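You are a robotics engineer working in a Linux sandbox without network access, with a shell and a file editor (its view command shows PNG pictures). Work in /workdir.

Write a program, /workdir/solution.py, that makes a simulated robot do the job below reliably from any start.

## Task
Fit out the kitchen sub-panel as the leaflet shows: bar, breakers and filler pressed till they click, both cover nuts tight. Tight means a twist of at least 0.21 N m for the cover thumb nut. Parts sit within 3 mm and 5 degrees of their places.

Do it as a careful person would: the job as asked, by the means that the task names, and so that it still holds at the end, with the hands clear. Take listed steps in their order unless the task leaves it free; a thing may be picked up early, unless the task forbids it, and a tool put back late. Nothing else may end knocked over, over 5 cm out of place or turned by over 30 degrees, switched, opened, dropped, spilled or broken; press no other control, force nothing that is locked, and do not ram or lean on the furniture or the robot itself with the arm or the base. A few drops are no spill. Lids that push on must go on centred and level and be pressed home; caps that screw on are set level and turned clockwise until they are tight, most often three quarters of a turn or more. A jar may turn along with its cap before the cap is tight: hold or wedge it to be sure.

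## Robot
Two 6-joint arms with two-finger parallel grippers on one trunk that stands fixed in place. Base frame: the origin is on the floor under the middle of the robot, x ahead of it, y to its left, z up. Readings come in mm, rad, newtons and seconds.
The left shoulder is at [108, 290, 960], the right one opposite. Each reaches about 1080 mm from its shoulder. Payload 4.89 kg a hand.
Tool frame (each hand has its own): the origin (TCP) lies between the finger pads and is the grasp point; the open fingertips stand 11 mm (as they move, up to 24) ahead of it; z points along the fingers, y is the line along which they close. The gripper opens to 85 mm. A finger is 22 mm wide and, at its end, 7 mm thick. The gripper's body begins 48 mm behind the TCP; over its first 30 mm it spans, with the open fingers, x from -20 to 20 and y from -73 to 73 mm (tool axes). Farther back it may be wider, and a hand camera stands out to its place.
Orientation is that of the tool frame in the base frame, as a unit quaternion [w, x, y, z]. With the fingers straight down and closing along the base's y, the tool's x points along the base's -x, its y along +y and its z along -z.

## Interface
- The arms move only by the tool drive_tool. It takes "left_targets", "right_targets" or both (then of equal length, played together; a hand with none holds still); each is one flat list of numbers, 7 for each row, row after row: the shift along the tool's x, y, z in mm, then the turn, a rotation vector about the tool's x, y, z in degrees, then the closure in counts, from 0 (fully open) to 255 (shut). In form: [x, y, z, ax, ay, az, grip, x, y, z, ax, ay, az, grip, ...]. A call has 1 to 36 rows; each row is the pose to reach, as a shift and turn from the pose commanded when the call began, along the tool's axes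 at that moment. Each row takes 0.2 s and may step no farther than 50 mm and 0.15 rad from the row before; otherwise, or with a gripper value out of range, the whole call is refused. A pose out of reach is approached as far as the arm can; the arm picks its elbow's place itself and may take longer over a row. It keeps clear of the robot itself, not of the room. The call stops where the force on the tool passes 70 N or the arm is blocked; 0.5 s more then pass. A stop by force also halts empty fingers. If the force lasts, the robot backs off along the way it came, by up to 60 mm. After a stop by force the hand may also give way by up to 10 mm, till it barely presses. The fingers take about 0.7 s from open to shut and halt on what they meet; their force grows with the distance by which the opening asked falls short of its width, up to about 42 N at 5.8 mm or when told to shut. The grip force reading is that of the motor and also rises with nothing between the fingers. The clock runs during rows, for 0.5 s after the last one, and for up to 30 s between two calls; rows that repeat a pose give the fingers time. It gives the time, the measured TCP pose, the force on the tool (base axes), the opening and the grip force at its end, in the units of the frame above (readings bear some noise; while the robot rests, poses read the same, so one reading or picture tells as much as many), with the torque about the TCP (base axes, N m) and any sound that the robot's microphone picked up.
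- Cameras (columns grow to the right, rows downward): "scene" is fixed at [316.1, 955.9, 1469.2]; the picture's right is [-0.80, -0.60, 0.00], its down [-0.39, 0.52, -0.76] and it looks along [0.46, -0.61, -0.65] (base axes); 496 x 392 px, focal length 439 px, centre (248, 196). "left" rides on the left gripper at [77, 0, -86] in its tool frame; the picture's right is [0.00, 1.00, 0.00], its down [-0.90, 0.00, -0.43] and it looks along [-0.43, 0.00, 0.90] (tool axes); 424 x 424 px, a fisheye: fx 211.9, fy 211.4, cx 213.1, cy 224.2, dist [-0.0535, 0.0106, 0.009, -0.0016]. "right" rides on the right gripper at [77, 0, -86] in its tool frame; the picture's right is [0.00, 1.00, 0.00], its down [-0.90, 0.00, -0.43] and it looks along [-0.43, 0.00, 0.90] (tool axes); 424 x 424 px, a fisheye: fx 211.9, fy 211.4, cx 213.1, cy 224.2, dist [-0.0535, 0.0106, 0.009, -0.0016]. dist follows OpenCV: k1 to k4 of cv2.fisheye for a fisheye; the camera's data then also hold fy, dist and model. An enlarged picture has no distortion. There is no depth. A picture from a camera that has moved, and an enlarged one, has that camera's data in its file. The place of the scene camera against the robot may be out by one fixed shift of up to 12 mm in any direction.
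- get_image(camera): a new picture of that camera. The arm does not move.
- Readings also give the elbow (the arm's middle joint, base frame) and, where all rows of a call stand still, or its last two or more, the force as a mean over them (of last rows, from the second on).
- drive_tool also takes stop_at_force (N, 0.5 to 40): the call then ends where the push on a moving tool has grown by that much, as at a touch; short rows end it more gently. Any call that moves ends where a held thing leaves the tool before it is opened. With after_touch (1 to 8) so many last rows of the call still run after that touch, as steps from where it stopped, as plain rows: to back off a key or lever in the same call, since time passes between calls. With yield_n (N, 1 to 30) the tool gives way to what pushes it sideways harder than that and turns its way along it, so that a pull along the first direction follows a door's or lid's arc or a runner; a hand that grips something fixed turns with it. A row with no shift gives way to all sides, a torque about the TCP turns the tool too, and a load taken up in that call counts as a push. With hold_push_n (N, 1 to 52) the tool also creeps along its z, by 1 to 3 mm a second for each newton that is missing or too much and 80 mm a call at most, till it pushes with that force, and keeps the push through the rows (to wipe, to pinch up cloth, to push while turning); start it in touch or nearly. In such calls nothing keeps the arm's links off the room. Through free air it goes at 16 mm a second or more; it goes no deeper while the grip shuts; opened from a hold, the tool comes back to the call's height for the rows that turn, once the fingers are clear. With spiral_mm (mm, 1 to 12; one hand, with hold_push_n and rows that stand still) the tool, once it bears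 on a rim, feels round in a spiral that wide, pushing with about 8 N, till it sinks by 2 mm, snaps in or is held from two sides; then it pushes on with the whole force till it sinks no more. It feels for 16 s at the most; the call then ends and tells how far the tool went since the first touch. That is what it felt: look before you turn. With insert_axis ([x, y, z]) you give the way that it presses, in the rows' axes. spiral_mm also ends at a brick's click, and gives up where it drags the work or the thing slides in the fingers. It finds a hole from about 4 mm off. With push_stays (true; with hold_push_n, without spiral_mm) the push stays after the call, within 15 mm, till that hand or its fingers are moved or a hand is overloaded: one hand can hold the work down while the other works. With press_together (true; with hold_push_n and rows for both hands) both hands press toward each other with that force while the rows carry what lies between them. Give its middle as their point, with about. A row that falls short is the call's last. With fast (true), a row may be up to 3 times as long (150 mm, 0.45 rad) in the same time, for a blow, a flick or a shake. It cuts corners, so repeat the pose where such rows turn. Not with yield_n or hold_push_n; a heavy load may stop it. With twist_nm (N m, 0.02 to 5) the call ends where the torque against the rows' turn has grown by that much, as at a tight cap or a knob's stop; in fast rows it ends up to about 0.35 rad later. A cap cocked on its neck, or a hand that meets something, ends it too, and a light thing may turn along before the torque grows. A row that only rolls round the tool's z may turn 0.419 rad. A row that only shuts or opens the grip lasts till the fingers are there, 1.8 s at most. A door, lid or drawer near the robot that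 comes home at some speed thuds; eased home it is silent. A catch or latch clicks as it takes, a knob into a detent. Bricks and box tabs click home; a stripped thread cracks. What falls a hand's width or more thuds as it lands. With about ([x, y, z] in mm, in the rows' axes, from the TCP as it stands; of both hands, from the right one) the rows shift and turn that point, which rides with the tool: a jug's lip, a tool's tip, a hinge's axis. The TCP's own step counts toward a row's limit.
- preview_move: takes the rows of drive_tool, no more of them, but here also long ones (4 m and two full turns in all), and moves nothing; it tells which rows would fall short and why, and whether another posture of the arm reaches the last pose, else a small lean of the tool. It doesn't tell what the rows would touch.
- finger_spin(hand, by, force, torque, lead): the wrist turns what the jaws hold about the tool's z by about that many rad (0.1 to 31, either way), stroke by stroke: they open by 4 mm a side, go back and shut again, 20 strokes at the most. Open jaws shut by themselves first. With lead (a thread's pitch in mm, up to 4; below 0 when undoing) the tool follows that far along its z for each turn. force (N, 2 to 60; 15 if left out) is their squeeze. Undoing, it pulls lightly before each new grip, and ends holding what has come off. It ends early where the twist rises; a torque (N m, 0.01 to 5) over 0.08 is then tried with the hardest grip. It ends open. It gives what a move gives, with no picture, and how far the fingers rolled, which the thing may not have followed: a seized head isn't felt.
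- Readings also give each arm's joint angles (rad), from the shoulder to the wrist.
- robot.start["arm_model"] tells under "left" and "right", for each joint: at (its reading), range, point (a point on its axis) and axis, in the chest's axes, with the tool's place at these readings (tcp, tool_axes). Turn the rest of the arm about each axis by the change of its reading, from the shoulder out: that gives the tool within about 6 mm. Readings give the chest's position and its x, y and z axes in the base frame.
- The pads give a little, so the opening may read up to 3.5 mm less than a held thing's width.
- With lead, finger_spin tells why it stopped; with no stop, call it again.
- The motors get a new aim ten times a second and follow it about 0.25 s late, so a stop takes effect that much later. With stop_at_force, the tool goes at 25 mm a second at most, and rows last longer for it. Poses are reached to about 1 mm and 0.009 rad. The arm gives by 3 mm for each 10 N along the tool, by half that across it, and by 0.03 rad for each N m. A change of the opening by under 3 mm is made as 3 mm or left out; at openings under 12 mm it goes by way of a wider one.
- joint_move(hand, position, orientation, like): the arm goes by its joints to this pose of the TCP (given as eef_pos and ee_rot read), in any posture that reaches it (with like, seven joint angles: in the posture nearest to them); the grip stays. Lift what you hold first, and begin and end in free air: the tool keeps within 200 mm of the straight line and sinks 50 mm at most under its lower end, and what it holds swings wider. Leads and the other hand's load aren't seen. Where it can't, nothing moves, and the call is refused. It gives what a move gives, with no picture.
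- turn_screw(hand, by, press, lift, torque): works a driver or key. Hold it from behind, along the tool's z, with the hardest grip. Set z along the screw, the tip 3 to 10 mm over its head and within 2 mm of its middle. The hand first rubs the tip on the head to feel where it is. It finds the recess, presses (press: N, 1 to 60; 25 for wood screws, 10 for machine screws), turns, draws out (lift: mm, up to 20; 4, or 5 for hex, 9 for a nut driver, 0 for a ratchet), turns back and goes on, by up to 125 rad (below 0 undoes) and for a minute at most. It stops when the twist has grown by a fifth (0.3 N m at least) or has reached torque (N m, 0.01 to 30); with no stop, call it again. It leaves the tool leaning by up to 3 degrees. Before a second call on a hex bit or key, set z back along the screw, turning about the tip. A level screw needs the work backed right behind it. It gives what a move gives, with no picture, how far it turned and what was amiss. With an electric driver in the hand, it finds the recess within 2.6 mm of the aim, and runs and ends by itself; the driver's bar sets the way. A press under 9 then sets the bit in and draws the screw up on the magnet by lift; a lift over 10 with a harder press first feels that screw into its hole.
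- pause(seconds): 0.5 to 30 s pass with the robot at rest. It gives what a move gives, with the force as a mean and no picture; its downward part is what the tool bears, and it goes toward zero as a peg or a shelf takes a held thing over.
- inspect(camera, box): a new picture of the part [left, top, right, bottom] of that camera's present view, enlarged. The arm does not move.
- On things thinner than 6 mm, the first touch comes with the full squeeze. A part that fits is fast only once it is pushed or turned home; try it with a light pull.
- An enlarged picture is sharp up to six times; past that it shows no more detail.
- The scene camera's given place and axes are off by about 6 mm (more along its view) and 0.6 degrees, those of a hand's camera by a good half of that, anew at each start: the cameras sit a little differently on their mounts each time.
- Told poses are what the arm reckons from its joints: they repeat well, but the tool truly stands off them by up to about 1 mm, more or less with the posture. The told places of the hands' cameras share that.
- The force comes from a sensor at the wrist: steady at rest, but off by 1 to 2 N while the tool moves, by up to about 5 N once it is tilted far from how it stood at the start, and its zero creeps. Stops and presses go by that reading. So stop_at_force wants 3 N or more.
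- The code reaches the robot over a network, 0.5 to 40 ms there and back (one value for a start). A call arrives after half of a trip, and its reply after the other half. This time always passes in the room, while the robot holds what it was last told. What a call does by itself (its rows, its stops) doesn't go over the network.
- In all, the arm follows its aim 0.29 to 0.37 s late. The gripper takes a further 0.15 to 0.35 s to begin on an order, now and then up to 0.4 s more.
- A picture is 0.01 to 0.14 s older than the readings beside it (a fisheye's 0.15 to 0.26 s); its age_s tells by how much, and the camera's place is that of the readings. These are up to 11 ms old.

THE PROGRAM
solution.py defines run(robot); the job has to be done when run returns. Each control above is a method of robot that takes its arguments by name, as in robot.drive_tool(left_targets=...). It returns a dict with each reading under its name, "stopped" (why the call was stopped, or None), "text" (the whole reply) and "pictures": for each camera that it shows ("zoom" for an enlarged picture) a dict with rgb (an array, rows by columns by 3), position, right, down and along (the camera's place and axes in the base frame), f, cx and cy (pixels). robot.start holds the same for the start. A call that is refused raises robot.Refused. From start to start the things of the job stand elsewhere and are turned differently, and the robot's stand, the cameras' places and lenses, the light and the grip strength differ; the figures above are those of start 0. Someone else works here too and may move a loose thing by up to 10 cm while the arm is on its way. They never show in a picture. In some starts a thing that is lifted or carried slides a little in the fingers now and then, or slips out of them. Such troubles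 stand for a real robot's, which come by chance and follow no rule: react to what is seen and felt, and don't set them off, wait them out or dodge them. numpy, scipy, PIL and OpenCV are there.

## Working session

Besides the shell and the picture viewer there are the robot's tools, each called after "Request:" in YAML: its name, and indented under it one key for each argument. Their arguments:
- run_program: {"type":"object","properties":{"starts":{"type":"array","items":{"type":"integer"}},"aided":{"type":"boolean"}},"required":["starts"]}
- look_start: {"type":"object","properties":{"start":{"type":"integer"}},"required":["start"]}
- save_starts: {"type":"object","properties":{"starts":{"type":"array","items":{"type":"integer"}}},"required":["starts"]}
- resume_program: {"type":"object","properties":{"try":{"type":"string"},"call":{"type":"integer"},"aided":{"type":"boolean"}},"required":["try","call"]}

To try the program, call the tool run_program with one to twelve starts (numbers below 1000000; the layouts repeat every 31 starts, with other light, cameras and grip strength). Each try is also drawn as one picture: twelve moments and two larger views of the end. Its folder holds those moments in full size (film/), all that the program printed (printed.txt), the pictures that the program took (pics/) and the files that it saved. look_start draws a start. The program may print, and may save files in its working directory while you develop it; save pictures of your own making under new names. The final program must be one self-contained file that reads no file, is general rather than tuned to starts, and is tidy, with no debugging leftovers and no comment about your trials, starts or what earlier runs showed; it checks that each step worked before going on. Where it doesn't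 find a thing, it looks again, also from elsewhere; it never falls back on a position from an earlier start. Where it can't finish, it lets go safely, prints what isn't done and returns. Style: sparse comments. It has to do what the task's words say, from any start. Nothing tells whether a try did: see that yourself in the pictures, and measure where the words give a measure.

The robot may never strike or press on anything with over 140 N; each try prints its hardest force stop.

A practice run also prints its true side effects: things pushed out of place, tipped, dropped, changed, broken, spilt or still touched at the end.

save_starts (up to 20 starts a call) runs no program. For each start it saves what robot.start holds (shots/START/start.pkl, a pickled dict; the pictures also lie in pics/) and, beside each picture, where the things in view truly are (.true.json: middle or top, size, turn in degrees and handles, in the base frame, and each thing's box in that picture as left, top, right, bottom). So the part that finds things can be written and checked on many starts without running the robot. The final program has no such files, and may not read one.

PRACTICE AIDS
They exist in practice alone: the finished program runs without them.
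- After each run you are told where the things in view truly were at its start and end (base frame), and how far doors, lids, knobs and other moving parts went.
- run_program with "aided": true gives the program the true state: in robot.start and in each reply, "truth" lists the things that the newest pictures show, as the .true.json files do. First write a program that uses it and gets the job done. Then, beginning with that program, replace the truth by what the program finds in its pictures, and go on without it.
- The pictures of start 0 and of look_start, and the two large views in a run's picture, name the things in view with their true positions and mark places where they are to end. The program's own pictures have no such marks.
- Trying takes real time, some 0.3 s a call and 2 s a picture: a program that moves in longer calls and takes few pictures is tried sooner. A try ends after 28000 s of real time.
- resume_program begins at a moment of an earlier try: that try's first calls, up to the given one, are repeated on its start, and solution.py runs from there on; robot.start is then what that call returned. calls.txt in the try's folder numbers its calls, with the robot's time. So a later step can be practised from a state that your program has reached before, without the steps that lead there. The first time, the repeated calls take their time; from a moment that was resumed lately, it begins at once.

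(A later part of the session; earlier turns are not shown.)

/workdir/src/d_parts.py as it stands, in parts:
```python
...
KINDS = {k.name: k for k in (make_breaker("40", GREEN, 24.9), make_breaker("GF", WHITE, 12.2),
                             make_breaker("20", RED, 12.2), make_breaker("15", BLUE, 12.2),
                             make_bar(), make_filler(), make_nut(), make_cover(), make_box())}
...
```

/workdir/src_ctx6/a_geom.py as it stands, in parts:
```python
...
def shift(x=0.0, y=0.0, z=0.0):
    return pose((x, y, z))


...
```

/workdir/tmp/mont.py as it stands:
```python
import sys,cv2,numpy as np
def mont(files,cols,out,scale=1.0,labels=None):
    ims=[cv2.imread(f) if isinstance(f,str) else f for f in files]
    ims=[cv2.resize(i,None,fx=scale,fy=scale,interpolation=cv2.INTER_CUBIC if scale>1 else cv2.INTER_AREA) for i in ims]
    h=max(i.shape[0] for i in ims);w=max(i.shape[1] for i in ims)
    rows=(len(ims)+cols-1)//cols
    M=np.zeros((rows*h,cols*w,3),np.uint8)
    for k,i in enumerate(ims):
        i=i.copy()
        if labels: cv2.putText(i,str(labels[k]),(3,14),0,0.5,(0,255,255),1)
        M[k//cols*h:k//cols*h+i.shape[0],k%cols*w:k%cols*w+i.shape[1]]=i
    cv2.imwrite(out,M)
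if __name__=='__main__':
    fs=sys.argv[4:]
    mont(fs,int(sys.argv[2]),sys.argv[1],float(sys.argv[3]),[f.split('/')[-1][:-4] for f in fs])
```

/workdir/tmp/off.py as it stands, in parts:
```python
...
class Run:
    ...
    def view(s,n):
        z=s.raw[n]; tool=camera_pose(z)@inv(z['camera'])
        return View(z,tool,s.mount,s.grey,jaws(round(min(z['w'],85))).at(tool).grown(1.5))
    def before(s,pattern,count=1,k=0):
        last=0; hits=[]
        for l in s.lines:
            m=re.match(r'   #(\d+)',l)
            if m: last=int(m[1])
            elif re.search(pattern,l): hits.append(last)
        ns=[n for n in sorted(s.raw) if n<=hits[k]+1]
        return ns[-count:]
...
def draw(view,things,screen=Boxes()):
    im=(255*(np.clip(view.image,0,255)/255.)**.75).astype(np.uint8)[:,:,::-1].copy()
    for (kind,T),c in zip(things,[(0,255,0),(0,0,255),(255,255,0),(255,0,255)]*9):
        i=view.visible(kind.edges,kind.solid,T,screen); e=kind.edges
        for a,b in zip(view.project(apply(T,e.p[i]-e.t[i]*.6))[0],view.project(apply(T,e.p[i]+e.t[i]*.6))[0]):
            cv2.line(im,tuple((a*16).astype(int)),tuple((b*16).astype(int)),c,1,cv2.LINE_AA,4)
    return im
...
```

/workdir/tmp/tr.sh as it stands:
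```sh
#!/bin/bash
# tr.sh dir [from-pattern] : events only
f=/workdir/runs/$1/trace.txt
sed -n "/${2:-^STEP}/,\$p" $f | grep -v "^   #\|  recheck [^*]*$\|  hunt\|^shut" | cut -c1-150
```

Request:
run_program:
  starts: [74,75,84,85,76,77,78,79,80,81,82,83]

```text
start 74: the program ran to its end; ended at 955 s after 282 calls; force stops 0; side effects: none; picture: runs/027_start74/film.png
truly, at the start (base frame, mm): sub-panel box middle [857.0, 357.0, 791.0], turned -89.0 degrees; sub-panel cover middle [804.0, 649.0, 780.0], turned 1.0 degrees; forty amp breaker middle [813.0, 1.0, 788.0], turned -89.0 degrees; ground fault breaker middle [665.0, 161.0, 766.0], turned 170.0 degrees; twenty amp breaker middle [707.0, 34.0, 788.0], turned -89.0 degrees; fifteen amp breaker middle [704.0, 103.0, 766.0], turned 128.0 degrees; ground fault breaker middle [810.0, 156.0, 788.0], turned -89.0 degrees; twenty amp breaker middle [712.0, 215.0, 766.0], turned -3.0 degrees; twenty amp breaker middle [708.0, -23.0, 788.0], turned -89.0 degrees; fifteen amp breaker middle [915.0, 143.0, 788.0], turned -89.0 degrees; neutral bar middle [673.0, 378.0, 767.0], turned 119.0 degrees; cover thumb nut middle [917.0, 68.0, 762.0], turned -89.0 degrees; filler plate middle [673.0, 500.0, 766.0], turned -111.0 degrees; cover thumb nut middle [918.0, 3.0, 762.0], turned -89.0 degrees; folded orange t-shirt middle [804.0, -231.0, 774.0], turned -89.0 degrees; folded orange t-shirt middle [813.0, -228.0, 754.0], turned -91.0 degrees
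truly, at the end (base frame, mm): sub-panel box middle [856.0, 357.0, 791.0], turned -89.0 degrees; sub-panel cover middle [857.0, 357.0, 826.0], turned -89.0 degrees; forty amp breaker middle [813.0, 1.0, 788.0], turned -89.0 degrees; ground fault breaker middle [665.0, 161.0, 766.0], turned 171.0 degrees; twenty amp breaker middle [707.0, 34.0, 788.0], turned -89.0 degrees; fifteen amp breaker middle [704.0, 103.0, 766.0], turned 128.0 degrees; ground fault breaker middle [810.0, 156.0, 788.0], turned -89.0 degrees; twenty amp breaker middle [712.0, 215.0, 766.0], turned -4.0 degrees; twenty amp breaker middle [708.0, -23.0, 788.0], turned -89.0 degrees; fifteen amp breaker middle [915.0, 143.0, 788.0], turned -89.0 degrees; neutral bar middle [671.0, 378.0, 767.0], turned 119.0 degrees; cover thumb nut middle [899.0, 489.0, 823.0], turned -35.0 degrees; filler plate middle [673.0, 500.0, 766.0], turned -91.0 degrees; cover thumb nut middle [903.0, 225.0, 823.0], turned -124.0 degrees; panel layout board middle [899.0, 358.0, 755.0], turned -89.0 degrees; sub-panel leaflet middle [1063.0, 360.0, 887.0], turned -89.0 degrees
588 s: a part slipped out of the left hand

start 75: the program ran to its end; ended at 854 s after 237 calls; force stops 0; side effects: none; picture: runs/027_start75/film.png
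truly, at the start (base frame, mm): sub-panel box middle [894.0, 359.0, 791.0], turned -90.0 degrees; sub-panel cover middle [847.0, 652.0, 780.0], turned 0.0 degrees; forty amp breaker middle [844.0, 4.0, 788.0], turned -90.0 degrees; ground fault breaker middle [738.0, 195.0, 766.0], turned 38.0 degrees; twenty amp breaker middle [739.0, 39.0, 788.0], turned -90.0 degrees; fifteen amp breaker middle [844.0, 79.0, 788.0], turned -90.0 degrees; ground fault breaker middle [844.0, 159.0, 788.0], turned -90.0 degrees; twenty amp breaker middle [712.0, 89.0, 766.0], turned -89.0 degrees; twenty amp breaker middle [739.0, -18.0, 788.0], turned -90.0 degrees; fifteen amp breaker middle [949.0, 144.0, 788.0], turned -90.0 degrees; neutral bar middle [754.0, 322.0, 760.0], turned -102.0 degrees; cover thumb nut middle [949.0, 69.0, 762.0], turned -90.0 degrees; filler plate middle [716.0, 467.0, 766.0], turned 144.0 degrees; cover thumb nut middle [949.0, 4.0, 762.0], turned -90.0 degrees; folded orange t-shirt middle [854.0, -231.0, 774.0], turned -89.0 degrees; folded orange t-shirt middle [863.0, -229.0, 754.0], turned -91.0 degrees
truly, at the end (base frame, mm): sub-panel box middle [894.0, 359.0, 791.0], turned -90.0 degrees; sub-panel cover middle [895.0, 360.0, 826.0], turned -90.0 degrees; forty amp breaker middle [844.0, 4.0, 788.0], turned -90.0 degrees; ground fault breaker middle [738.0, 195.0, 766.0], turned 36.0 degrees; twenty amp breaker middle [739.0, 39.0, 788.0], turned -90.0 degrees; fifteen amp breaker middle [844.0, 79.0, 788.0], turned -90.0 degrees; ground fault breaker middle [844.0, 159.0, 788.0], turned -90.0 degrees; twenty amp breaker middle [712.0, 89.0, 766.0], turned -89.0 degrees; twenty amp breaker middle [739.0, -18.0, 788.0], turned -90.0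 degrees; fifteen amp breaker middle [949.0, 144.0, 788.0], turned -90.0 degrees; neutral bar middle [754.0, 322.0, 760.0], turned -102.0 degrees; cover thumb nut middle [939.0, 227.0, 823.0], turned -67.0 degrees; filler plate middle [716.0, 467.0, 766.0], turned 149.0 degrees; cover thumb nut middle [939.0, 491.0, 823.0], turned -76.0 degrees; panel layout board middle [937.0, 359.0, 755.0], turned -90.0 degrees; sub-panel leaflet middle [1100.0, 359.0, 887.0], turned -90.0 degrees
251 s: the fingers did not close on the part

start 84: the program ran to its end; ended at 2670 s after 1080 calls; force stops 0; side effects: none; picture: runs/027_start84/film.png
truly, at the start (base frame, mm): sub-panel box middle [846.0, 346.0, 791.0], turned -90.0 degrees; sub-panel cover middle [799.0, 639.0, 780.0], turned 0.0 degrees; forty amp breaker middle [795.0, -9.0, 788.0], turned -90.0 degrees; ground fault breaker middle [648.0, 231.0, 766.0], turned -117.0 degrees; twenty amp breaker middle [691.0, 26.0, 788.0], turned -90.0 degrees; fifteen amp breaker middle [796.0, 66.0, 788.0], turned -90.0 degrees; ground fault breaker middle [998.0, 5.0, 766.0], turned 2.0 degrees; twenty amp breaker middle [691.0, 83.0, 788.0], turned -90.0 degrees; twenty amp breaker middle [690.0, -32.0, 788.0], turned -90.0 degrees; fifteen amp breaker middle [901.0, 131.0, 788.0], turned -90.0 degrees; neutral bar middle [647.0, 374.0, 760.0], turned 71.0 degrees; cover thumb nut middle [677.0, 128.0, 762.0], turned 106.0 degrees; filler plate middle [653.0, 469.0, 766.0], turned 153.0 degrees; cover thumb nut middle [606.0, 21.0, 758.0], turned -59.0 degrees; folded orange t-shirt middle [804.0, -231.0, 774.0], turned -89.0 degrees; folded orange t-shirt middle [813.0, -229.0, 754.0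], turned -91.0 degrees
truly, at the end (base frame, mm): sub-panel box middle [845.0, 346.0, 791.0], turned -90.0 degrees; sub-panel cover middle [845.0, 345.0, 826.0], turned -90.0 degrees; forty amp breaker middle [795.0, -9.0, 788.0], turned -90.0 degrees; ground fault breaker middle [648.0, 231.0, 766.0], turned -117.0 degrees; twenty amp breaker middle [691.0, 26.0, 788.0], turned -90.0 degrees; fifteen amp breaker middle [796.0, 66.0, 788.0], turned -90.0 degrees; ground fault breaker middle [998.0, 5.0, 766.0], turned 1.0 degrees; twenty amp breaker middle [691.0, 83.0, 788.0], turned -90.0 degrees; twenty amp breaker middle [690.0, -32.0, 788.0], turned -90.0 degrees; fifteen amp breaker middle [901.0, 131.0, 788.0], turned -90.0 degrees; neutral bar middle [647.0, 374.0, 760.0], turned 71.0 degrees; cover thumb nut middle [890.0, 478.0, 823.0], turned -5.0 degrees; filler plate middle [653.0, 469.0, 766.0], turned 158.0 degrees; cover thumb nut middle [745.0, 725.0, 762.0], turned 52.0 degrees
1308 s: the nut was not found
1985 s: the nut was not found
2670 s: the nut was not found
Not done: right thumb nut

start 85: the program ran to its end; ended at 773 s after 193 calls; force stops 0; side effects: none; picture: runs/027_start85/film.png
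truly, at the start (base frame, mm): sub-panel box middle [846.0, 346.0, 791.0], turned -90.0 degrees; sub-panel cover middle [799.0, 639.0, 780.0], turned 0.0 degrees; forty amp breaker middle [795.0, -9.0, 788.0], turned -90.0 degrees; ground fault breaker middle [654.0, 162.0, 766.0], turned -127.0 degrees; twenty amp breaker middle [642.0, 245.0, 766.0], turned -121.0 degrees; fifteen amp breaker middle [796.0, 66.0, 788.0], turned -90.0 degrees; ground fault breaker middle [796.0, 146.0, 788.0], turned -90.0 degrees; twenty amp breaker middle [691.0, 83.0, 788.0], turned -90.0 degrees; twenty amp breaker middle [690.0, -32.0, 788.0], turned -90.0 degrees; fifteen amp breaker middle [901.0, 131.0, 788.0], turned -90.0 degrees; neutral bar middle [705.0, 314.0, 760.0], turned 83.0 degrees; cover thumb nut middle [901.0, 56.0, 762.0], turned -90.0 degrees; filler plate middle [668.0, 424.0, 766.0], turned 160.0 degrees; cover thumb nut middle [610.0, 62.0, 756.0], turned 175.0 degrees; folded orange t-shirt middle [804.0, -231.0, 774.0], turned -89.0 degrees
truly, at the end (base frame, mm): sub-panel box middle [846.0, 346.0, 791.0], turned -90.0 degrees; sub-panel cover middle [846.0, 345.0, 826.0], turned -90.0 degrees; forty amp breaker middle [795.0, -9.0, 788.0], turned -90.0 degrees; ground fault breaker middle [654.0, 162.0, 766.0], turned -126.0 degrees; twenty amp breaker middle [642.0, 245.0, 766.0], turned -121.0 degrees; fifteen amp breaker middle [796.0, 66.0, 788.0], turned -90.0 degrees; ground fault breaker middle [796.0, 146.0, 788.0], turned -90.0 degrees; twenty amp breaker middle [691.0, 83.0, 788.0], turned -90.0 degrees; twenty amp breaker middle [690.0, -32.0, 788.0], turned -90.0 degrees; fifteen amp breaker middle [901.0, 131.0, 788.0], turned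 -90.0 degrees; neutral bar middle [705.0, 314.0, 760.0], turned 83.0 degrees; cover thumb nut middle [891.0, 477.0, 823.0], turned -98.0 degrees; filler plate middle [668.0, 424.0, 766.0], turned 165.0 degrees; cover thumb nut middle [891.0, 213.0, 823.0], turned -24.0 degrees; sub-panel leaflet middle [1051.0, 346.0, 887.0], turned -90.0 degrees; panel layout board middle [888.0, 346.0, 755.0], turned -90.0 degrees

start 76: the program ran to its end; ended at 2339 s after 886 calls; force stops 0; side effects: none; picture: runs/027_start76/film.png
truly, at the start (base frame, mm): sub-panel box middle [896.0, 346.0, 791.0], turned -90.0 degrees; sub-panel cover middle [849.0, 639.0, 780.0], turned 0.0 degrees; forty amp breaker middle [845.0, -9.0, 788.0], turned -90.0 degrees; ground fault breaker middle [752.0, 139.0, 766.0], turned -93.0 degrees; twenty amp breaker middle [745.0, 30.0, 766.0], turned -81.0 degrees; fifteen amp breaker middle [846.0, 66.0, 788.0], turned -90.0 degrees; ground fault breaker middle [766.0, 223.0, 766.0], turned 164.0 degrees; twenty amp breaker middle [741.0, 83.0, 788.0], turned -90.0 degrees; twenty amp breaker middle [740.0, -32.0, 788.0], turned -90.0 degrees; fifteen amp breaker middle [951.0, 131.0, 788.0], turned -90.0 degrees; neutral bar middle [692.0, 306.0, 760.0], turned -78.0 degrees; cover thumb nut middle [951.0, 56.0, 762.0], turned -90.0 degrees; filler plate middle [709.0, 480.0, 766.0], turned -113.0 degrees; cover thumb nut middle [674.0, 152.0, 762.0], turned 138.0 degrees
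truly, at the end (base frame, mm): sub-panel box middle [896.0, 346.0, 791.0], turned -90.0 degrees; sub-panel cover middle [896.0, 345.0, 826.0], turned -90.0 degrees; forty amp breaker middle [863.0, 447.0, 801.0], turned -90.0 degrees; ground fault breaker middle [863.0, 409.0, 801.0], turned -90.0 degrees; twenty amp breaker middle [863.0, 257.0, 801.0], turned -90.0 degrees; fifteen amp breaker middle [863.0, 358.0, 801.0], turned -90.0 degrees; ground fault breaker middle [863.0, 333.0, 801.0], turned -90.0 degrees; twenty amp breaker middle [863.0, 384.0, 801.0], turned -91.0 degrees; twenty amp breaker middle [863.0, 282.0, 801.0], turned -90.0 degrees; fifteen amp breaker middle [863.0, 231.0, 801.0], turned -90.0 degrees; neutral bar middle [954.0, 346.0, 786.0], turned -90.0 degrees; cover thumb nut middle [941.0, 214.0, 823.0], turned -91.0 degrees; filler plate middle [864.0, 307.0, 821.0], turned -90.0 degrees; cover thumb nut middle [941.0, 478.0, 823.0], turned 117.0 degrees; panel layout board middle [938.0, 346.0, 755.0], turned -90.0 degrees; sub-panel leaflet middle [1102.0, 346.0, 887.0], turned -90.0 degrees
174 s: a part slipped out of the left hand
415 s: a part slipped out of the left hand
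518 s: a part slipped out of the left hand
708 s: a part slipped out of the left hand
962 s: a part slipped out of the left hand
1175 s: a part slipped out of the left hand
1281 s: a part slipped out of the left hand
1493 s: a part slipped out of the left hand
1766 s: a part slipped out of the left hand

start 77: the program ran to its end; ended at 2293 s after 1190 calls; force stops 0; side effects: none; picture: runs/027_start77/film.png
truly, at the start (base frame, mm): sub-panel box middle [850.0, 360.0, 791.0], turned -91.0 degrees; sub-panel cover middle [810.0, 654.0, 780.0], turned -1.0 degrees; forty amp breaker middle [793.0, 6.0, 788.0], turned -91.0 degrees; ground fault breaker middle [694.0, 190.0, 766.0], turned -96.0 degrees; twenty amp breaker middle [687.0, 38.0, 766.0], turned 80.0 degrees; fifteen amp breaker middle [795.0, 81.0, 788.0], turned -91.0 degrees; ground fault breaker middle [796.0, 161.0, 788.0], turned -91.0 degrees; twenty amp breaker middle [690.0, 101.0, 788.0], turned -91.0 degrees; twenty amp breaker middle [688.0, -14.0, 788.0], turned -91.0 degrees; fifteen amp breaker middle [901.0, 144.0, 788.0], turned -91.0 degrees; neutral bar middle [695.0, 429.0, 760.0], turned -68.0 degrees; cover thumb nut middle [899.0, 69.0, 762.0], turned -91.0 degrees; filler plate middle [689.0, 524.0, 769.0], turned -91.0 degrees; cover thumb nut middle [898.0, 4.0, 762.0], turned -91.0 degrees
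truly, at the end (base frame, mm): sub-panel box middle [851.0, 360.0, 791.0], turned -91.0 degrees; sub-panel cover middle [810.0, 654.0, 780.0], turned -1.0 degrees; forty amp breaker middle [820.0, 463.0, 801.0], turned -91.0 degrees; ground fault breaker middle [694.0, 190.0, 766.0], turned -96.0 degrees; twenty amp breaker middle [687.0, 38.0, 766.0], turned 80.0 degrees; fifteen amp breaker middle [795.0, 81.0, 788.0], turned -91.0 degrees; ground fault breaker middle [819.0, 424.0, 801.0], turned -91.0 degrees; twenty amp breaker middle [690.0, 101.0, 788.0], turned -91.0 degrees; twenty amp breaker middle [688.0, -14.0, 788.0], turned -91.0 degrees; fifteen amp breaker middle [901.0, 144.0, 788.0], turned -91.0 degrees; neutral bar middle [909.0, 359.0, 786.0], turned -91.0 degrees; cover thumb nut middle [899.0, 69.0, 762.0], turned -91.0 degrees; filler plate middle [689.0, 524.0, 769.0], turned -91.0 degrees; cover thumb nut middle [898.0, 4.0, 762.0], turned -91.0 degrees; panel layout board middle [893.0, 359.0, 755.0], turned -91.0 degrees; folded orange t-shirt middle [804.0, -231.0, 774.0], turned -89.0 degrees
321 s: a part slipped out of the left hand
436 s: a part slipped out of the left hand
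663 s: the 20 could not be set upright
845 s: the 20 could not be set upright
1024 s: the 20 could not be set upright
1205 s: the 20 could not be set upright
1384 s: the 20 could not be set upright
1564 s: the 20 could not be set upright
1745 s: the 20 could not be set upright
1924 s: the 20 could not be set upright
2110 s: the 20 could not be set upright
2293 s: the 20 could not be set upright
Not done: 20 breaker in slot 4, 15 breaker in slot 5, GF breaker in slot 6, 20 breaker in slot 8, 20 breaker in slot 9, 15 breaker in slot 10, cover, filler plate, left thumb nut, right thumb nut

start 78: the program ran to its end; ended at 1796 s after 717 calls; force stops 0; side effects: none; picture: runs/027_start78/film.png
truly, at the start (base frame, mm): sub-panel box middle [846.0, 346.0, 791.0], turned -90.0 degrees; sub-panel cover middle [799.0, 639.0, 780.0], turned 0.0 degrees; forty amp breaker middle [795.0, -9.0, 788.0], turned -90.0 degrees; ground fault breaker middle [709.0, 215.0, 766.0], turned 2.0 degrees; twenty amp breaker middle [647.0, 20.0, 766.0], turned -61.0 degrees; fifteen amp breaker middle [796.0, 66.0, 788.0], turned -90.0 degrees; ground fault breaker middle [651.0, 165.0, 766.0], turned 174.0 degrees; twenty amp breaker middle [724.0, 86.0, 766.0], turned 172.0 degrees; twenty amp breaker middle [690.0, -32.0, 788.0], turned -90.0 degrees; fifteen amp breaker middle [901.0, 131.0, 788.0], turned -90.0 degrees; neutral bar middle [650.0, 366.0, 760.0], turned 93.0 degrees; cover thumb nut middle [901.0, 56.0, 762.0], turned -90.0 degrees; filler plate middle [703.0, 354.0, 766.0], turned -117.0 degrees; cover thumb nut middle [900.0, -9.0, 762.0], turned -90.0 degrees
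truly, at the end (base frame, mm): sub-panel box middle [844.0, 346.0, 791.0], turned -90.0 degrees; sub-panel cover middle [799.0, 639.0, 780.0], turned 0.0 degrees; forty amp breaker middle [812.0, 448.0, 801.0], turned -90.0 degrees; ground fault breaker middle [811.0, 410.0, 801.0], turned -90.0 degrees; twenty amp breaker middle [647.0, 20.0, 766.0], turned -59.0 degrees; fifteen amp breaker middle [815.0, 6.0, 766.0], turned -124.0 degrees; ground fault breaker middle [651.0, 165.0, 766.0], turned 172.0 degrees; twenty amp breaker middle [724.0, 86.0, 766.0], turned 170.0 degrees; twenty amp breaker middle [811.0, 384.0, 801.0], turned -90.0 degrees; fifteen amp breaker middle [826.0, 111.0, 788.0], turned -90.0 degrees; neutral bar middle [902.0, 346.0, 786.0], turned 90.0 degrees; cover thumb nut middle [901.0, 56.0, 762.0], turned -90.0 degrees; filler plate middle [703.0, 354.0, 766.0], turned -115.0 degrees; cover thumb nut middle [901.0, -9.0, 762.0], turned -90.0 degrees; panel layout board middle [888.0, 346.0, 755.0], turned -90.0 degrees; sub-panel leaflet middle [1051.0, 346.0, 887.0], turned -90.0 degrees
319 s: a part slipped out of the left hand
529 s: a part slipped out of the left hand
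645 s: a part slipped out of the left hand
704 s: the fingers did not close on the part
1029 s: the 15 did not go into its seat
1280 s: the 15 did not go into its seat
1529 s: the 15 did not go into its seat
1779 s: the 15 did not go into its seat
Not done: 15 breaker in slot 5, GF breaker in slot 6, 20 breaker in slot 8, 20 breaker in slot 9, 15 breaker in slot 10, cover, filler plate, left thumb nut, right thumb nut

start 79: the program ran to its end; ended at 2340 s after 861 calls; force stops 0; side effects: none; picture: runs/027_start79/film.png
truly, at the start (base frame, mm): sub-panel box middle [857.0, 363.0, 791.0], turned -88.0 degrees; sub-panel cover middle [801.0, 654.0, 780.0], turned 2.0 degrees; forty amp breaker middle [818.0, 6.0, 788.0], turned -88.0 degrees; ground fault breaker middle [678.0, 208.0, 766.0], turned 17.0 degrees; twenty amp breaker middle [712.0, 38.0, 788.0], turned -88.0 degrees; fifteen amp breaker middle [816.0, 81.0, 788.0], turned -88.0 degrees; ground fault breaker middle [814.0, 161.0, 788.0], turned -88.0 degrees; twenty amp breaker middle [710.0, 96.0, 788.0], turned -88.0 degrees; twenty amp breaker middle [691.0, -13.0, 766.0], turned -101.0 degrees; fifteen amp breaker middle [919.0, 150.0, 788.0], turned -88.0 degrees; neutral bar middle [671.0, 408.0, 764.0], turned -95.0 degrees; cover thumb nut middle [921.0, 75.0, 762.0], turned -88.0 degrees; filler plate middle [688.0, 518.0, 769.0], turned -88.0 degrees; cover thumb nut middle [923.0, 10.0, 762.0], turned -88.0 degrees; folded orange t-shirt middle [804.0, -231.0, 774.0], turned -89.0 degrees; folded orange t-shirt middle [813.0, -229.0, 754.0], turned -91.0 degrees
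truly, at the end (base frame, mm): sub-panel box middle [858.0, 363.0, 791.0], turned -88.0 degrees; sub-panel cover middle [859.0, 363.0, 826.0], turned -88.0 degrees; forty amp breaker middle [822.0, 463.0, 801.0], turned -88.0 degrees; ground fault breaker middle [823.0, 425.0, 801.0], turned -88.0 degrees; twenty amp breaker middle [823.0, 400.0, 801.0], turned -88.0 degrees; fifteen amp breaker middle [828.0, 248.0, 801.0], turned -88.0 degrees; ground fault breaker middle [825.0, 349.0, 801.0], turned -88.0 degrees; twenty amp breaker middle [827.0, 273.0, 801.0], turned -88.0 degrees; twenty amp breaker middle [827.0, 298.0, 801.0], turned -88.0 degrees; fifteen amp breaker middle [824.0, 375.0, 801.0], turned -88.0 degrees; neutral bar middle [916.0, 365.0, 786.0], turned 92.0 degrees; cover thumb nut middle [907.0, 232.0, 823.0], turned -32.0 degrees; filler plate middle [827.0, 324.0, 821.0], turned -88.0 degrees; cover thumb nut middle [899.0, 496.0, 823.0], turned -86.0 degrees; panel layout board middle [900.0, 364.0, 755.0], turned -88.0 degrees; sub-panel leaflet middle [1066.0, 369.0, 887.0], turned -89.0 degrees
307 s: a part slipped out of the left hand
456 s: a part slipped out of the left hand
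603 s: a part slipped out of the left hand
750 s: a part slipped out of the left hand
951 s: a part slipped out of the left hand
1062 s: a part slipped out of the left hand
1478 s: a part slipped out of the left hand
1624 s: a part slipped out of the left hand
1841 s: a part slipped out of the left hand

start 80: the program ran to its end; ended at 1853 s after 635 calls; force stops 0; side effects: none; picture: runs/027_start80/film.png
truly, at the start (base frame, mm): sub-panel box middle [858.0, 361.0, 791.0], turned -89.0 degrees; sub-panel cover middle [808.0, 653.0, 780.0], turned 1.0 degrees; forty amp breaker middle [811.0, 5.0, 788.0], turned -89.0 degrees; ground fault breaker middle [681.0, 164.0, 766.0], turned 158.0 degrees; twenty amp breaker middle [706.0, 39.0, 788.0], turned -89.0 degrees; fifteen amp breaker middle [810.0, 80.0, 788.0], turned -89.0 degrees; ground fault breaker middle [810.0, 160.0, 788.0], turned -89.0 degrees; twenty amp breaker middle [705.0, 97.0, 788.0], turned -89.0 degrees; twenty amp breaker middle [706.0, -18.0, 788.0], turned -89.0 degrees; fifteen amp breaker middle [915.0, 146.0, 788.0], turned -89.0 degrees; neutral bar middle [680.0, 303.0, 765.0], turned -8.0 degrees; cover thumb nut middle [916.0, 71.0, 762.0], turned -89.0 degrees; filler plate middle [718.0, 465.0, 766.0], turned 134.0 degrees; cover thumb nut middle [916.0, 6.0, 762.0], turned -89.0 degrees; folded orange t-shirt middle [804.0, -231.0, 774.0], turned -89.0 degrees; folded orange t-shirt middle [813.0, -229.0, 754.0], turned -91.0 degrees
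truly, at the end (base frame, mm): sub-panel box middle [858.0, 361.0, 791.0], turned -89.0 degrees; sub-panel cover middle [858.0, 360.0, 826.0], turned -89.0 degrees; forty amp breaker middle [824.0, 462.0, 801.0], turned -89.0 degrees; ground fault breaker middle [825.0, 348.0, 801.0], turned -89.0 degrees; twenty amp breaker middle [825.0, 297.0, 801.0], turned -89.0 degrees; fifteen amp breaker middle [825.0, 373.0, 801.0], turned -90.0 degrees; ground fault breaker middle [824.0, 424.0, 801.0], turned -89.0 degrees; twenty amp breaker middle [825.0, 399.0, 801.0], turned -90.0 degrees; twenty amp breaker middle [826.0, 272.0, 801.0], turned -90.0 degrees; fifteen amp breaker middle [826.0, 246.0, 801.0], turned -89.0 degrees; neutral bar middle [916.0, 361.0, 786.0], turned 91.0 degrees; cover thumb nut middle [902.0, 493.0, 823.0], turned -121.0 degrees; filler plate middle [825.0, 322.0, 821.0], turned -89.0 degrees; cover thumb nut middle [904.0, 229.0, 823.0], turned -120.0 degrees; panel layout board middle [900.0, 361.0, 755.0], turned -89.0 degrees; sub-panel leaflet middle [1064.0, 363.0, 887.0], turned -89.0 degrees
257 s: a part slipped out of the left hand
792 s: a part slipped out of the left hand
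897 s: a part slipped out of the left hand
1281 s: a part slipped out of the left hand
1552 s: the nut has moved

start 81: the program ran to its end; ended at 2026 s after 704 calls; force stops 0; side effects: none; picture: runs/027_start81/film.png
truly, at the start (base frame, mm): sub-panel box middle [846.0, 346.0, 791.0], turned -90.0 degrees; sub-panel cover middle [799.0, 639.0, 780.0], turned 0.0 degrees; forty amp breaker middle [795.0, -9.0, 788.0], turned -90.0 degrees; ground fault breaker middle [691.0, 141.0, 788.0], turned -90.0 degrees; twenty amp breaker middle [645.0, 56.0, 766.0], turned 113.0 degrees; fifteen amp breaker middle [796.0, 66.0, 788.0], turned -90.0 degrees; ground fault breaker middle [796.0, 146.0, 788.0], turned -90.0 degrees; twenty amp breaker middle [651.0, 218.0, 766.0], turned -107.0 degrees; twenty amp breaker middle [690.0, -32.0, 788.0], turned -90.0 degrees; fifteen amp breaker middle [901.0, 131.0, 788.0], turned -90.0 degrees; neutral bar middle [694.0, 339.0, 760.0], turned 88.0 degrees; cover thumb nut middle [901.0, 56.0, 762.0], turned -90.0 degrees; filler plate middle [704.0, 491.0, 766.0], turned 145.0 degrees; cover thumb nut middle [999.0, 8.0, 762.0], turned -7.0 degrees; folded orange t-shirt middle [804.0, -231.0, 774.0], turned -89.0 degrees; folded orange t-shirt middle [813.0, -229.0, 754.0], turned -91.0 degrees
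truly, at the end (base frame, mm): sub-panel box middle [846.0, 346.0, 791.0], turned -90.0 degrees; sub-panel cover middle [847.0, 346.0, 826.0], turned -90.0 degrees; forty amp breaker middle [813.0, 447.0, 801.0], turned -90.0 degrees; ground fault breaker middle [813.0, 333.0, 801.0], turned -90.0 degrees; twenty amp breaker middle [813.0, 257.0, 801.0], turned -90.0 degrees; fifteen amp breaker middle [813.0, 358.0, 801.0], turned -90.0 degrees; ground fault breaker middle [813.0, 409.0, 801.0], turned -90.0 degrees; twenty amp breaker middle [813.0, 282.0, 801.0], turned -90.0 degrees; twenty amp breaker middle [813.0, 384.0, 801.0], turned -90.0 degrees; fifteen amp breaker middle [813.0, 231.0, 801.0], turned -90.0 degrees; neutral bar middle [904.0, 346.0, 786.0], turned 90.0 degrees; cover thumb nut middle [891.0, 478.0, 823.0], turned -131.0 degrees; filler plate middle [814.0, 308.0, 821.0], turned 90.0 degrees; cover thumb nut middle [891.0, 214.0, 823.0], turned -21.0 degrees; panel layout board middle [888.0, 346.0, 755.0], turned -90.0 degrees; sub-panel leaflet middle [1052.0, 346.0, 887.0], turned -90.0 degrees
615 s: a part slipped out of the left hand
958 s: a part slipped out of the left hand
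1057 s: a part slipped out of the left hand
1322 s: a part slipped out of the left hand
1421 s: a part slipped out of the left hand

start 82: the program ran to its end; ended at 2002 s after 823 calls; force stops 3, the hardest at 77 N; side effects: none; picture: runs/027_start82/film.png
truly, at the start (base frame, mm): sub-panel box middle [900.0, 362.0, 791.0], turned -91.0 degrees; sub-panel cover middle [859.0, 656.0, 780.0], turned -1.0 degrees; forty amp breaker middle [844.0, 8.0, 788.0], turned -91.0 degrees; ground fault breaker middle [722.0, 208.0, 766.0], turned 130.0 degrees; twenty amp breaker middle [740.0, 45.0, 788.0], turned -91.0 degrees; fifteen amp breaker middle [845.0, 83.0, 788.0], turned -91.0 degrees; ground fault breaker middle [847.0, 163.0, 788.0], turned -91.0 degrees; twenty amp breaker middle [741.0, 103.0, 788.0], turned -91.0 degrees; twenty amp breaker middle [738.0, -12.0, 788.0], turned -91.0 degrees; fifteen amp breaker middle [951.0, 146.0, 788.0], turned -91.0 degrees; neutral bar middle [719.0, 336.0, 767.0], turned 132.0 degrees; cover thumb nut middle [950.0, 71.0, 762.0], turned -91.0 degrees; filler plate middle [713.0, 449.0, 766.0], turned -147.0 degrees; cover thumb nut middle [949.0, 6.0, 762.0], turned -91.0 degrees
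truly, at the end (base frame, mm): sub-panel box middle [903.0, 389.0, 798.0], turned -88.0 degrees; sub-panel cover middle [902.0, 386.0, 833.0], turned -88.0 degrees; forty amp breaker middle [865.0, 488.0, 812.0], turned -88.0 degrees; ground fault breaker middle [870.0, 374.0, 807.0], turned -88.0 degrees; twenty amp breaker middle [868.0, 425.0, 809.0], turned -88.0 degrees; fifteen amp breaker middle [869.0, 399.0, 808.0], turned -88.0 degrees; ground fault breaker middle [867.0, 450.0, 810.0], turned -88.0 degrees; twenty amp breaker middle [874.0, 298.0, 803.0], turned -88.0 degrees; twenty amp breaker middle [872.0, 323.0, 805.0], turned -88.0 degrees; fifteen amp breaker middle [875.0, 273.0, 802.0], turned -88.0 degrees; neutral bar middle [961.0, 391.0, 793.0], turned -87.0 degrees; cover thumb nut middle [795.0, 39.0, 762.0], turned 37.0 degrees; filler plate middle [871.0, 347.0, 826.0], turned -87.0 degrees; cover thumb nut middle [942.0, 521.0, 841.0], turned -57.0 degrees; folded orange t-shirt middle [854.0, -231.0, 774.0], turned -89.0 degrees; folded orange t-shirt middle [863.0, -229.0, 754.0], turned -91.0 degrees
966 s: a part slipped out of the left hand
1100 s: a part slipped out of the left hand
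1207 s: a part slipped out of the left hand
1371 s: a part slipped out of the left hand
1504 s: a part slipped out of the left hand
1511 s: a part slipped out of the left hand
1571 s: the nut has moved
1608 s: the fingers met something on their way
1647 s: the fingers met something on their way
1675 s: the nut has moved
1850 s: the left hand did not arrive: stopped in row 2 (left hand): the force on the tool passed its limit at 77 N (the readings are from after the stop); the commanded pose is now the measured one
1917 s: the left hand did not arrive: stopped in row 2 (left hand): the force on the tool passed its limit at 77 N (the readings are from after the stop); the commanded pose is now the measured one
1982 s: the left hand did not arrive: stopped in row 4 (left hand): the force on the tool passed its limit at 70 N (the readings are from after the stop); the commanded pose is now the measured one
Not done: left thumb nut, right thumb nut

start 83: the program ran to its end; ended at 1866 s after 632 calls; force stops 0; side effects: none; picture: runs/027_start83/film.png
truly, at the start (base frame, mm): sub-panel box middle [846.0, 346.0, 791.0], turned -90.0 degrees; sub-panel cover middle [799.0, 639.0, 780.0], turned 0.0 degrees; forty amp breaker middle [666.0, 200.0, 779.0], turned 104.0 degrees; ground fault breaker middle [624.0, 303.0, 766.0], turned 175.0 degrees; twenty amp breaker middle [653.0, 16.0, 766.0], turned 61.0 degrees; fifteen amp breaker middle [796.0, 66.0, 788.0], turned -90.0 degrees; ground fault breaker middle [796.0, 146.0, 788.0], turned -90.0 degrees; twenty amp breaker middle [701.0, 113.0, 766.0], turned 106.0 degrees; twenty amp breaker middle [690.0, -32.0, 788.0], turned -90.0 degrees; fifteen amp breaker middle [901.0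, 131.0, 788.0], turned -90.0 degrees; neutral bar middle [676.0, 316.0, 772.0], turned -90.0 degrees; cover thumb nut middle [901.0, 56.0, 762.0], turned -90.0 degrees; filler plate middle [711.0, 493.0, 766.0], turned 179.0 degrees; cover thumb nut middle [900.0, -9.0, 762.0], turned -90.0 degrees
truly, at the end (base frame, mm): sub-panel box middle [846.0, 346.0, 791.0], turned -90.0 degrees; sub-panel cover middle [847.0, 346.0, 826.0], turned -90.0 degrees; forty amp breaker middle [813.0, 447.0, 801.0], turned -90.0 degrees; ground fault breaker middle [813.0, 333.0, 801.0], turned -90.0 degrees; twenty amp breaker middle [813.0, 282.0, 801.0], turned -90.0 degrees; fifteen amp breaker middle [813.0, 358.0, 801.0], turned -90.0 degrees; ground fault breaker middle [813.0, 409.0, 801.0], turned -90.0 degrees; twenty amp breaker middle [813.0, 257.0, 801.0], turned -90.0 degrees; twenty amp breaker middle [813.0, 384.0, 801.0], turned -90.0 degrees; fifteen amp breaker middle [813.0, 231.0, 801.0], turned -90.0 degrees; neutral bar middle [904.0, 346.0, 786.0], turned 90.0 degrees; cover thumb nut middle [891.0, 478.0, 823.0], turned -126.0 degrees; filler plate middle [814.0, 308.0, 821.0], turned 90.0 degrees; cover thumb nut middle [891.0, 214.0, 823.0], turned -129.0 degrees; panel layout board middle [888.0, 346.0, 755.0], turned -90.0 degrees; sub-panel leaflet middle [1052.0, 346.0, 887.0], turned -90.0 degrees
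179 s: a part slipped out of the left hand
262 s: a part slipped out of the right hand
1265 s: a part slipped out of the left hand
```

```bash
cd /workdir; tmp/tr.sh 027_start84 "^box" | grep -v "^box score\|  watch\|^  cover" | head -60; for s in 74 75 85; do echo == $s; tmp/tr.sh 027_start$s "thumb nut" | grep "STEP\|landed\|TROUB\|seated\|twist\|MOVE"; done
```

```text
box [845.21 344.96 752.99] -0.03 0.79 6
cover [-47.03 292.45  13.87] 89.83 0.86
found 40 [ -50.41 -354.65   34.5 ] 0.00
found 20 [-155.33 -319.7    34.5 ] 0.00
found 20 [-155.17 -262.21   34.5 ] 0.00
found 20 [-155.33 -377.11   34.5 ] 0.00
found 15 [ -50.27 -279.84   34.5 ] 0.00
found 15 [  55.05 -215.19   34.5 ] 0.00
found nut [-168.84 -217.59    8.  ] 0.00
found GF [-197.27 -114.41   12.2 ] 90.00
found bar [-198.44   28.29    6.  ] 90.00
found GF [ 152.56 -340.8    12.2 ] 90.00
found nut [-239.93 -323.67    4.92] 90.39
found filler [-192.72  123.35   12.1 ] 90.00
STEP cover
  box [ 0.03 -0.12 -0.  ] 0.08 0.83
  recheck cover 0.86 1.63 0.06 *
MOVE cover [-46.51 292.8   26.36] tilt 0.25 w 14 28 slope 0.25 
  hover 0.89 0.63 0.24
  sight cover 0.76 [0.53 0.01 0.99]
SLIDE cover 0.76 [-0.13  0.01  6.54] 0.00 down [ 0. -0.  1.]
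landed [ 0.06 -0.11  0.36] [-0.08 -0.   -0.21] for [-0. -0. -0.]
seated cover 0.84 [-0.12 -0.81  0.91] [-0.14  0.15 -0.3 ]
STEP left thumb nut
  recheck nut 0.83 0.51 4.01 *
MOVE nut [-168.59 -217.69    8.  ] tilt 0.00 w 26.80 40 slope 0.00 
  hover 0.84 0.47 0.07
  sight nut 0.40 [ 1.28 -0.02 -1.31]
SLIDE nut 0.62 [ 0.71 -0.03 -0.24] 0.00 down [ 0. -0.  1.]
landed [ 0.24  0.55 12.54] [0.   0.23 0.18] for [-0. -0. -0.]
landed [-0.87 -1.89 12.54] [ 0.11  0.23 -0.16] for [-0.9 -1.8 -0. ]
landed [ 1.62 -2.25 12.64] [ 0.   -0.34  0.18] for [ 1.5 -1.5 -0. ]
landed [-2.64  0.79  5.64] [-0.11 -0.23 -0.16] for [-3.   0.6 -0. ]
twist 0.18 0.04 0.04 -0.10 -0.22 0.17 0.27 0.17 0.21 0.24 0.25 0.35 25.90
seated nut 0.84 [ 0.98 -0.26 -1.48] [ -0.05  -1.72 -86.8 ]
STEP right thumb nut
  recheck nut 0.93 1.33 8.47 *
MOVE nut [-239.97 -324.28    3.8 ] tilt 89.95 w 26.80 40 slope 44.95  [-100.  380.    8.] 0.00
  hover 0.95 1.18 0.09
  sight nut 0.53 [ 5.28 -0.01 -6.17]
SLIDE nut 0.91 [ 1.21 -0.01  1.14] 0.00 down [ 0.7  -0.    0.71]
  recheck nut 0.46 1.04 132.78 *
TROUBLE the nut was not found
TROUBLE the nut was not found
TROUBLE the nut was not found
== 74
STEP left thumb nut
MOVE nut [  55.14 -289.92    8.  ] tilt 0.00 w 26.80 40 slope 7.50  [-90. 245.   8.] 0.00
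MOVE nut [-89.7  245.01   8.  ] tilt 0.00 w 26.80 40 slope 0.00 
landed [-0.24  0.39 12.6 ] [-0.41  0.03  0.08] for [-0. -0. -0.]
landed [ 0.99 -2.02 10.4 ] [ 0.2   0.11 -0.04] for [ 1.2 -1.8 -0. ]
landed [ 0.71 -2.01 10.59] [ 0.16 -0.04 -0.04] for [ 0.3 -2.4 -0. ]
landed [ 1.25 -2.28  5.49] [0.1  0.06 0.19] for [ 1.8 -1.8 -0. ]
twist -0.23 0.14 0.23 0.20 0.29 0.35 26.10
seated nut 0.79 [ 0.22  0.01 -1.35] [   1.15    0.82 -116.08]
STEP right thumb nut
MOVE nut [  55.21 -354.79    8.  ] tilt 0.00 w 26.80 40 slope 7.50  [-90. 245.   8.] 0.00
TROUBLE a part slipped out of the left hand
MOVE nut [-148.98  223.07    8.  ] tilt 180.00 w 26.80 40 slope 45.00  [-90.   245.    13.52] 90.00
MOVE nut [-89.99 243.88  13.  ] tilt 90.00 w 26.80 40 slope 37.50  [-90. 380.   8.] 0.00
MOVE nut [-89.71 379.46   8.  ] tilt 0.00 w 26.80 40 slope 0.00 
landed [-0.18  0.72 12.6 ] [ 0.11 -0.12 -0.15] for [-0. -0. -0.]
landed [ 0.59 -1.59 12.6 ] [ 0.11 -0.12  0.19] for [ 0.6 -1.8 -0. ]
landed [-2.21 -1.3  12.5 ] [-0.   -0.12  0.19] for [-2.1 -1.2 -0. ]
landed [2.6  0.51 5.6 ] [ 0.    0.11 -0.38] for [ 3.   0.6 -0. ]
twist -0.03 -0.19 -0.12 0.16 0.34 0.55 26.10
seated nut 0.82 [ 0.44 -0.38 -0.45] [  0.58   0.3  -93.63]
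== 75
STEP left thumb nut
MOVE nut [  54.77 -290.04    8.  ] tilt 0.00 w 26.80 40 slope 15.00  [-90. 245.   8.] 0.00
TROUBLE the fingers did not close on the part
MOVE nut [  54.69 -355.18    8.  ] tilt 0.00 w 26.80 40 slope 15.00  [-90. 245.   8.] 0.00
MOVE nut [-88.6  245.87   8.  ] tilt 0.00 w 26.80 40 slope 0.00 
landed [-1.07 -1.02 11.11] [ 0.04  0.16 -0.13] for [-0. -0. -0.]
landed [-1.01 -0.52 11.61] [ 0.04  0.16 -0.01] for [ 0.3  0.3 -0. ]
landed [ 0.94 -1.36 12.31] [ 0.1   0.06 -0.01] for [ 0.6 -1.5 -0. ]
landed [-1.48 -2.37  5.41] [ 0.    0.   -0.01] for [-1.2 -2.1 -0. ]
twist 0.18 0.24 0.27 0.40 26.00
seated nut 0.86 [ 0.9   0.71 -0.04] [   0.64   -0.07 -115.61]
STEP right thumb nut
MOVE nut [ 114.09 -344.1     8.  ] tilt 0.00 w 26.80 40 slope 30.00  [-90. 245.   8.] 0.00
MOVE nut [-89.46 245.51   8.  ] tilt 0.00 w 26.80 40 slope 0.00 
landed [0.97 0.32 5.31] [-0.01 -0.01  0.21] for [-0. -0. -0.]
twist 0.41 0.45 26.90
seated nut 0.85 [ 0.75  0.58 -0.33] [   1.09   -0.33 -122.27]
== 85
STEP left thumb nut
MOVE nut [  55.21 -289.99    8.  ] tilt 0.00 w 26.80 34 slope 0.00 
landed [-0.24  0.13  5.5 ] [-0.05 -0.15 -0.03] for [-0. -0. -0.]
twist 0.22 0.16 0.15 0.19 -0.02 -0.08 -0.13 -0.17 -0.21 -0.09 0.29 0.34 0.24 26.00
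seated nut 0.83 [ 0.52 -0.02 -0.68] [  0.09  -0.78 -27.34]
STEP right thumb nut
MOVE nut [-235.52 -284.41    1.29] tilt 31.49 w 26.80 40 slope 16.49  [-100.  380.    8.] 0.00
MOVE nut [-100.58  379.88    8.  ] tilt 0.00 w 26.80 40 slope 0.00 
landed [-0.14  0.06 10.5 ] [ 0.11 -0.23 -0.03] for [-0. -0. -0.]
landed [ 0.2  -0.64  5.49] [ 0.11 -0.11  0.08] for [ 0.9 -0.3 -0. ]
twist 0.53 0.49 26.40
seated nut 0.80 [ 0.99  0.13 -0.65] [  0.97  -0.27 -83.66]
```

```bash
cd /workdir/tmp && sed -n '/recheck nut 0.46/,/TROUBLE/p' ../runs/027_start84/trace.txt | grep -v "^   #" | head -40;  cat > t12.py <<'E'
from off import *
r=Run('027_start84'); k=KINDS['nut']
ns=r.before('sight nut 0.53',2)+r.before('SLIDE nut 0.91',1)+r.before('recheck nut 0.46',2)
n0=ns[-1]; ns+=[n for n in sorted(r.raw) if n>n0][:3]
T=r.box@shift(-100,380,0)
mont([draw(r.view(n),[(k,T)] if i in (4,7) else []) for i,n in enumerate(ns)],4,'/workdir/tmp/m.png',1)
print(ns)
E
python3 t12.py
```

```text
  recheck nut 0.46 1.04 132.78 *
  hunt [745. 725. 769.]
  hunt [767. 776. 768.]
  hunt [744. 779. 768.]
  hunt [726. 785. 767.]
  hunt [702. 785. 766.]
  hunt [684. 777. 767.]
  hunt [766. 785. 767.]
  hunt [652. 782. 765.]
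  hunt [672. 783. 766.]
  hunt [791. 775. 768.]
  hunt [734. 764. 787.]
  hunt [821. 775. 768.]
  recheck filler 0.88 2.66 1.55 
  hunt [728. 786. 766.]
  hunt [705. 786. 766.]
  hunt [750. 787. 766.]
  hunt [745. 725. 768.]
  hunt [687. 781. 766.]
  hunt [658. 783. 766.]
  hunt [635. 779. 763.]
  hunt [627. 776. 761.]
  hunt [676. 789. 768.]
  hunt [663. 778. 765.]
  hunt [641. 787. 765.]
  hunt [629. 787. 762.]
  recheck 40 0.88 0.82 0.10 
  recheck 20 0.89 0.81 0.27 
  recheck 20 0.85 0.79 0.24 
  recheck 20 0.85 0.68 0.32 
  recheck 15 0.84 0.55 0.26 
  recheck 15 0.85 0.60 0.41 
  recheck GF 0.89 0.49 0.50 
  recheck bar 0.81 0.52 0.09 
  recheck GF 0.87 0.60 0.12 
  recheck filler 0.89 0.69 0.69 
  hunt [735. -74. 762.]
  hunt [842. -72. 764.]
  hunt [822. -72. 764.]
  hunt [798. -74. 762.]
[158, 162, 165, 172, 174, 176, 178, 180]
```

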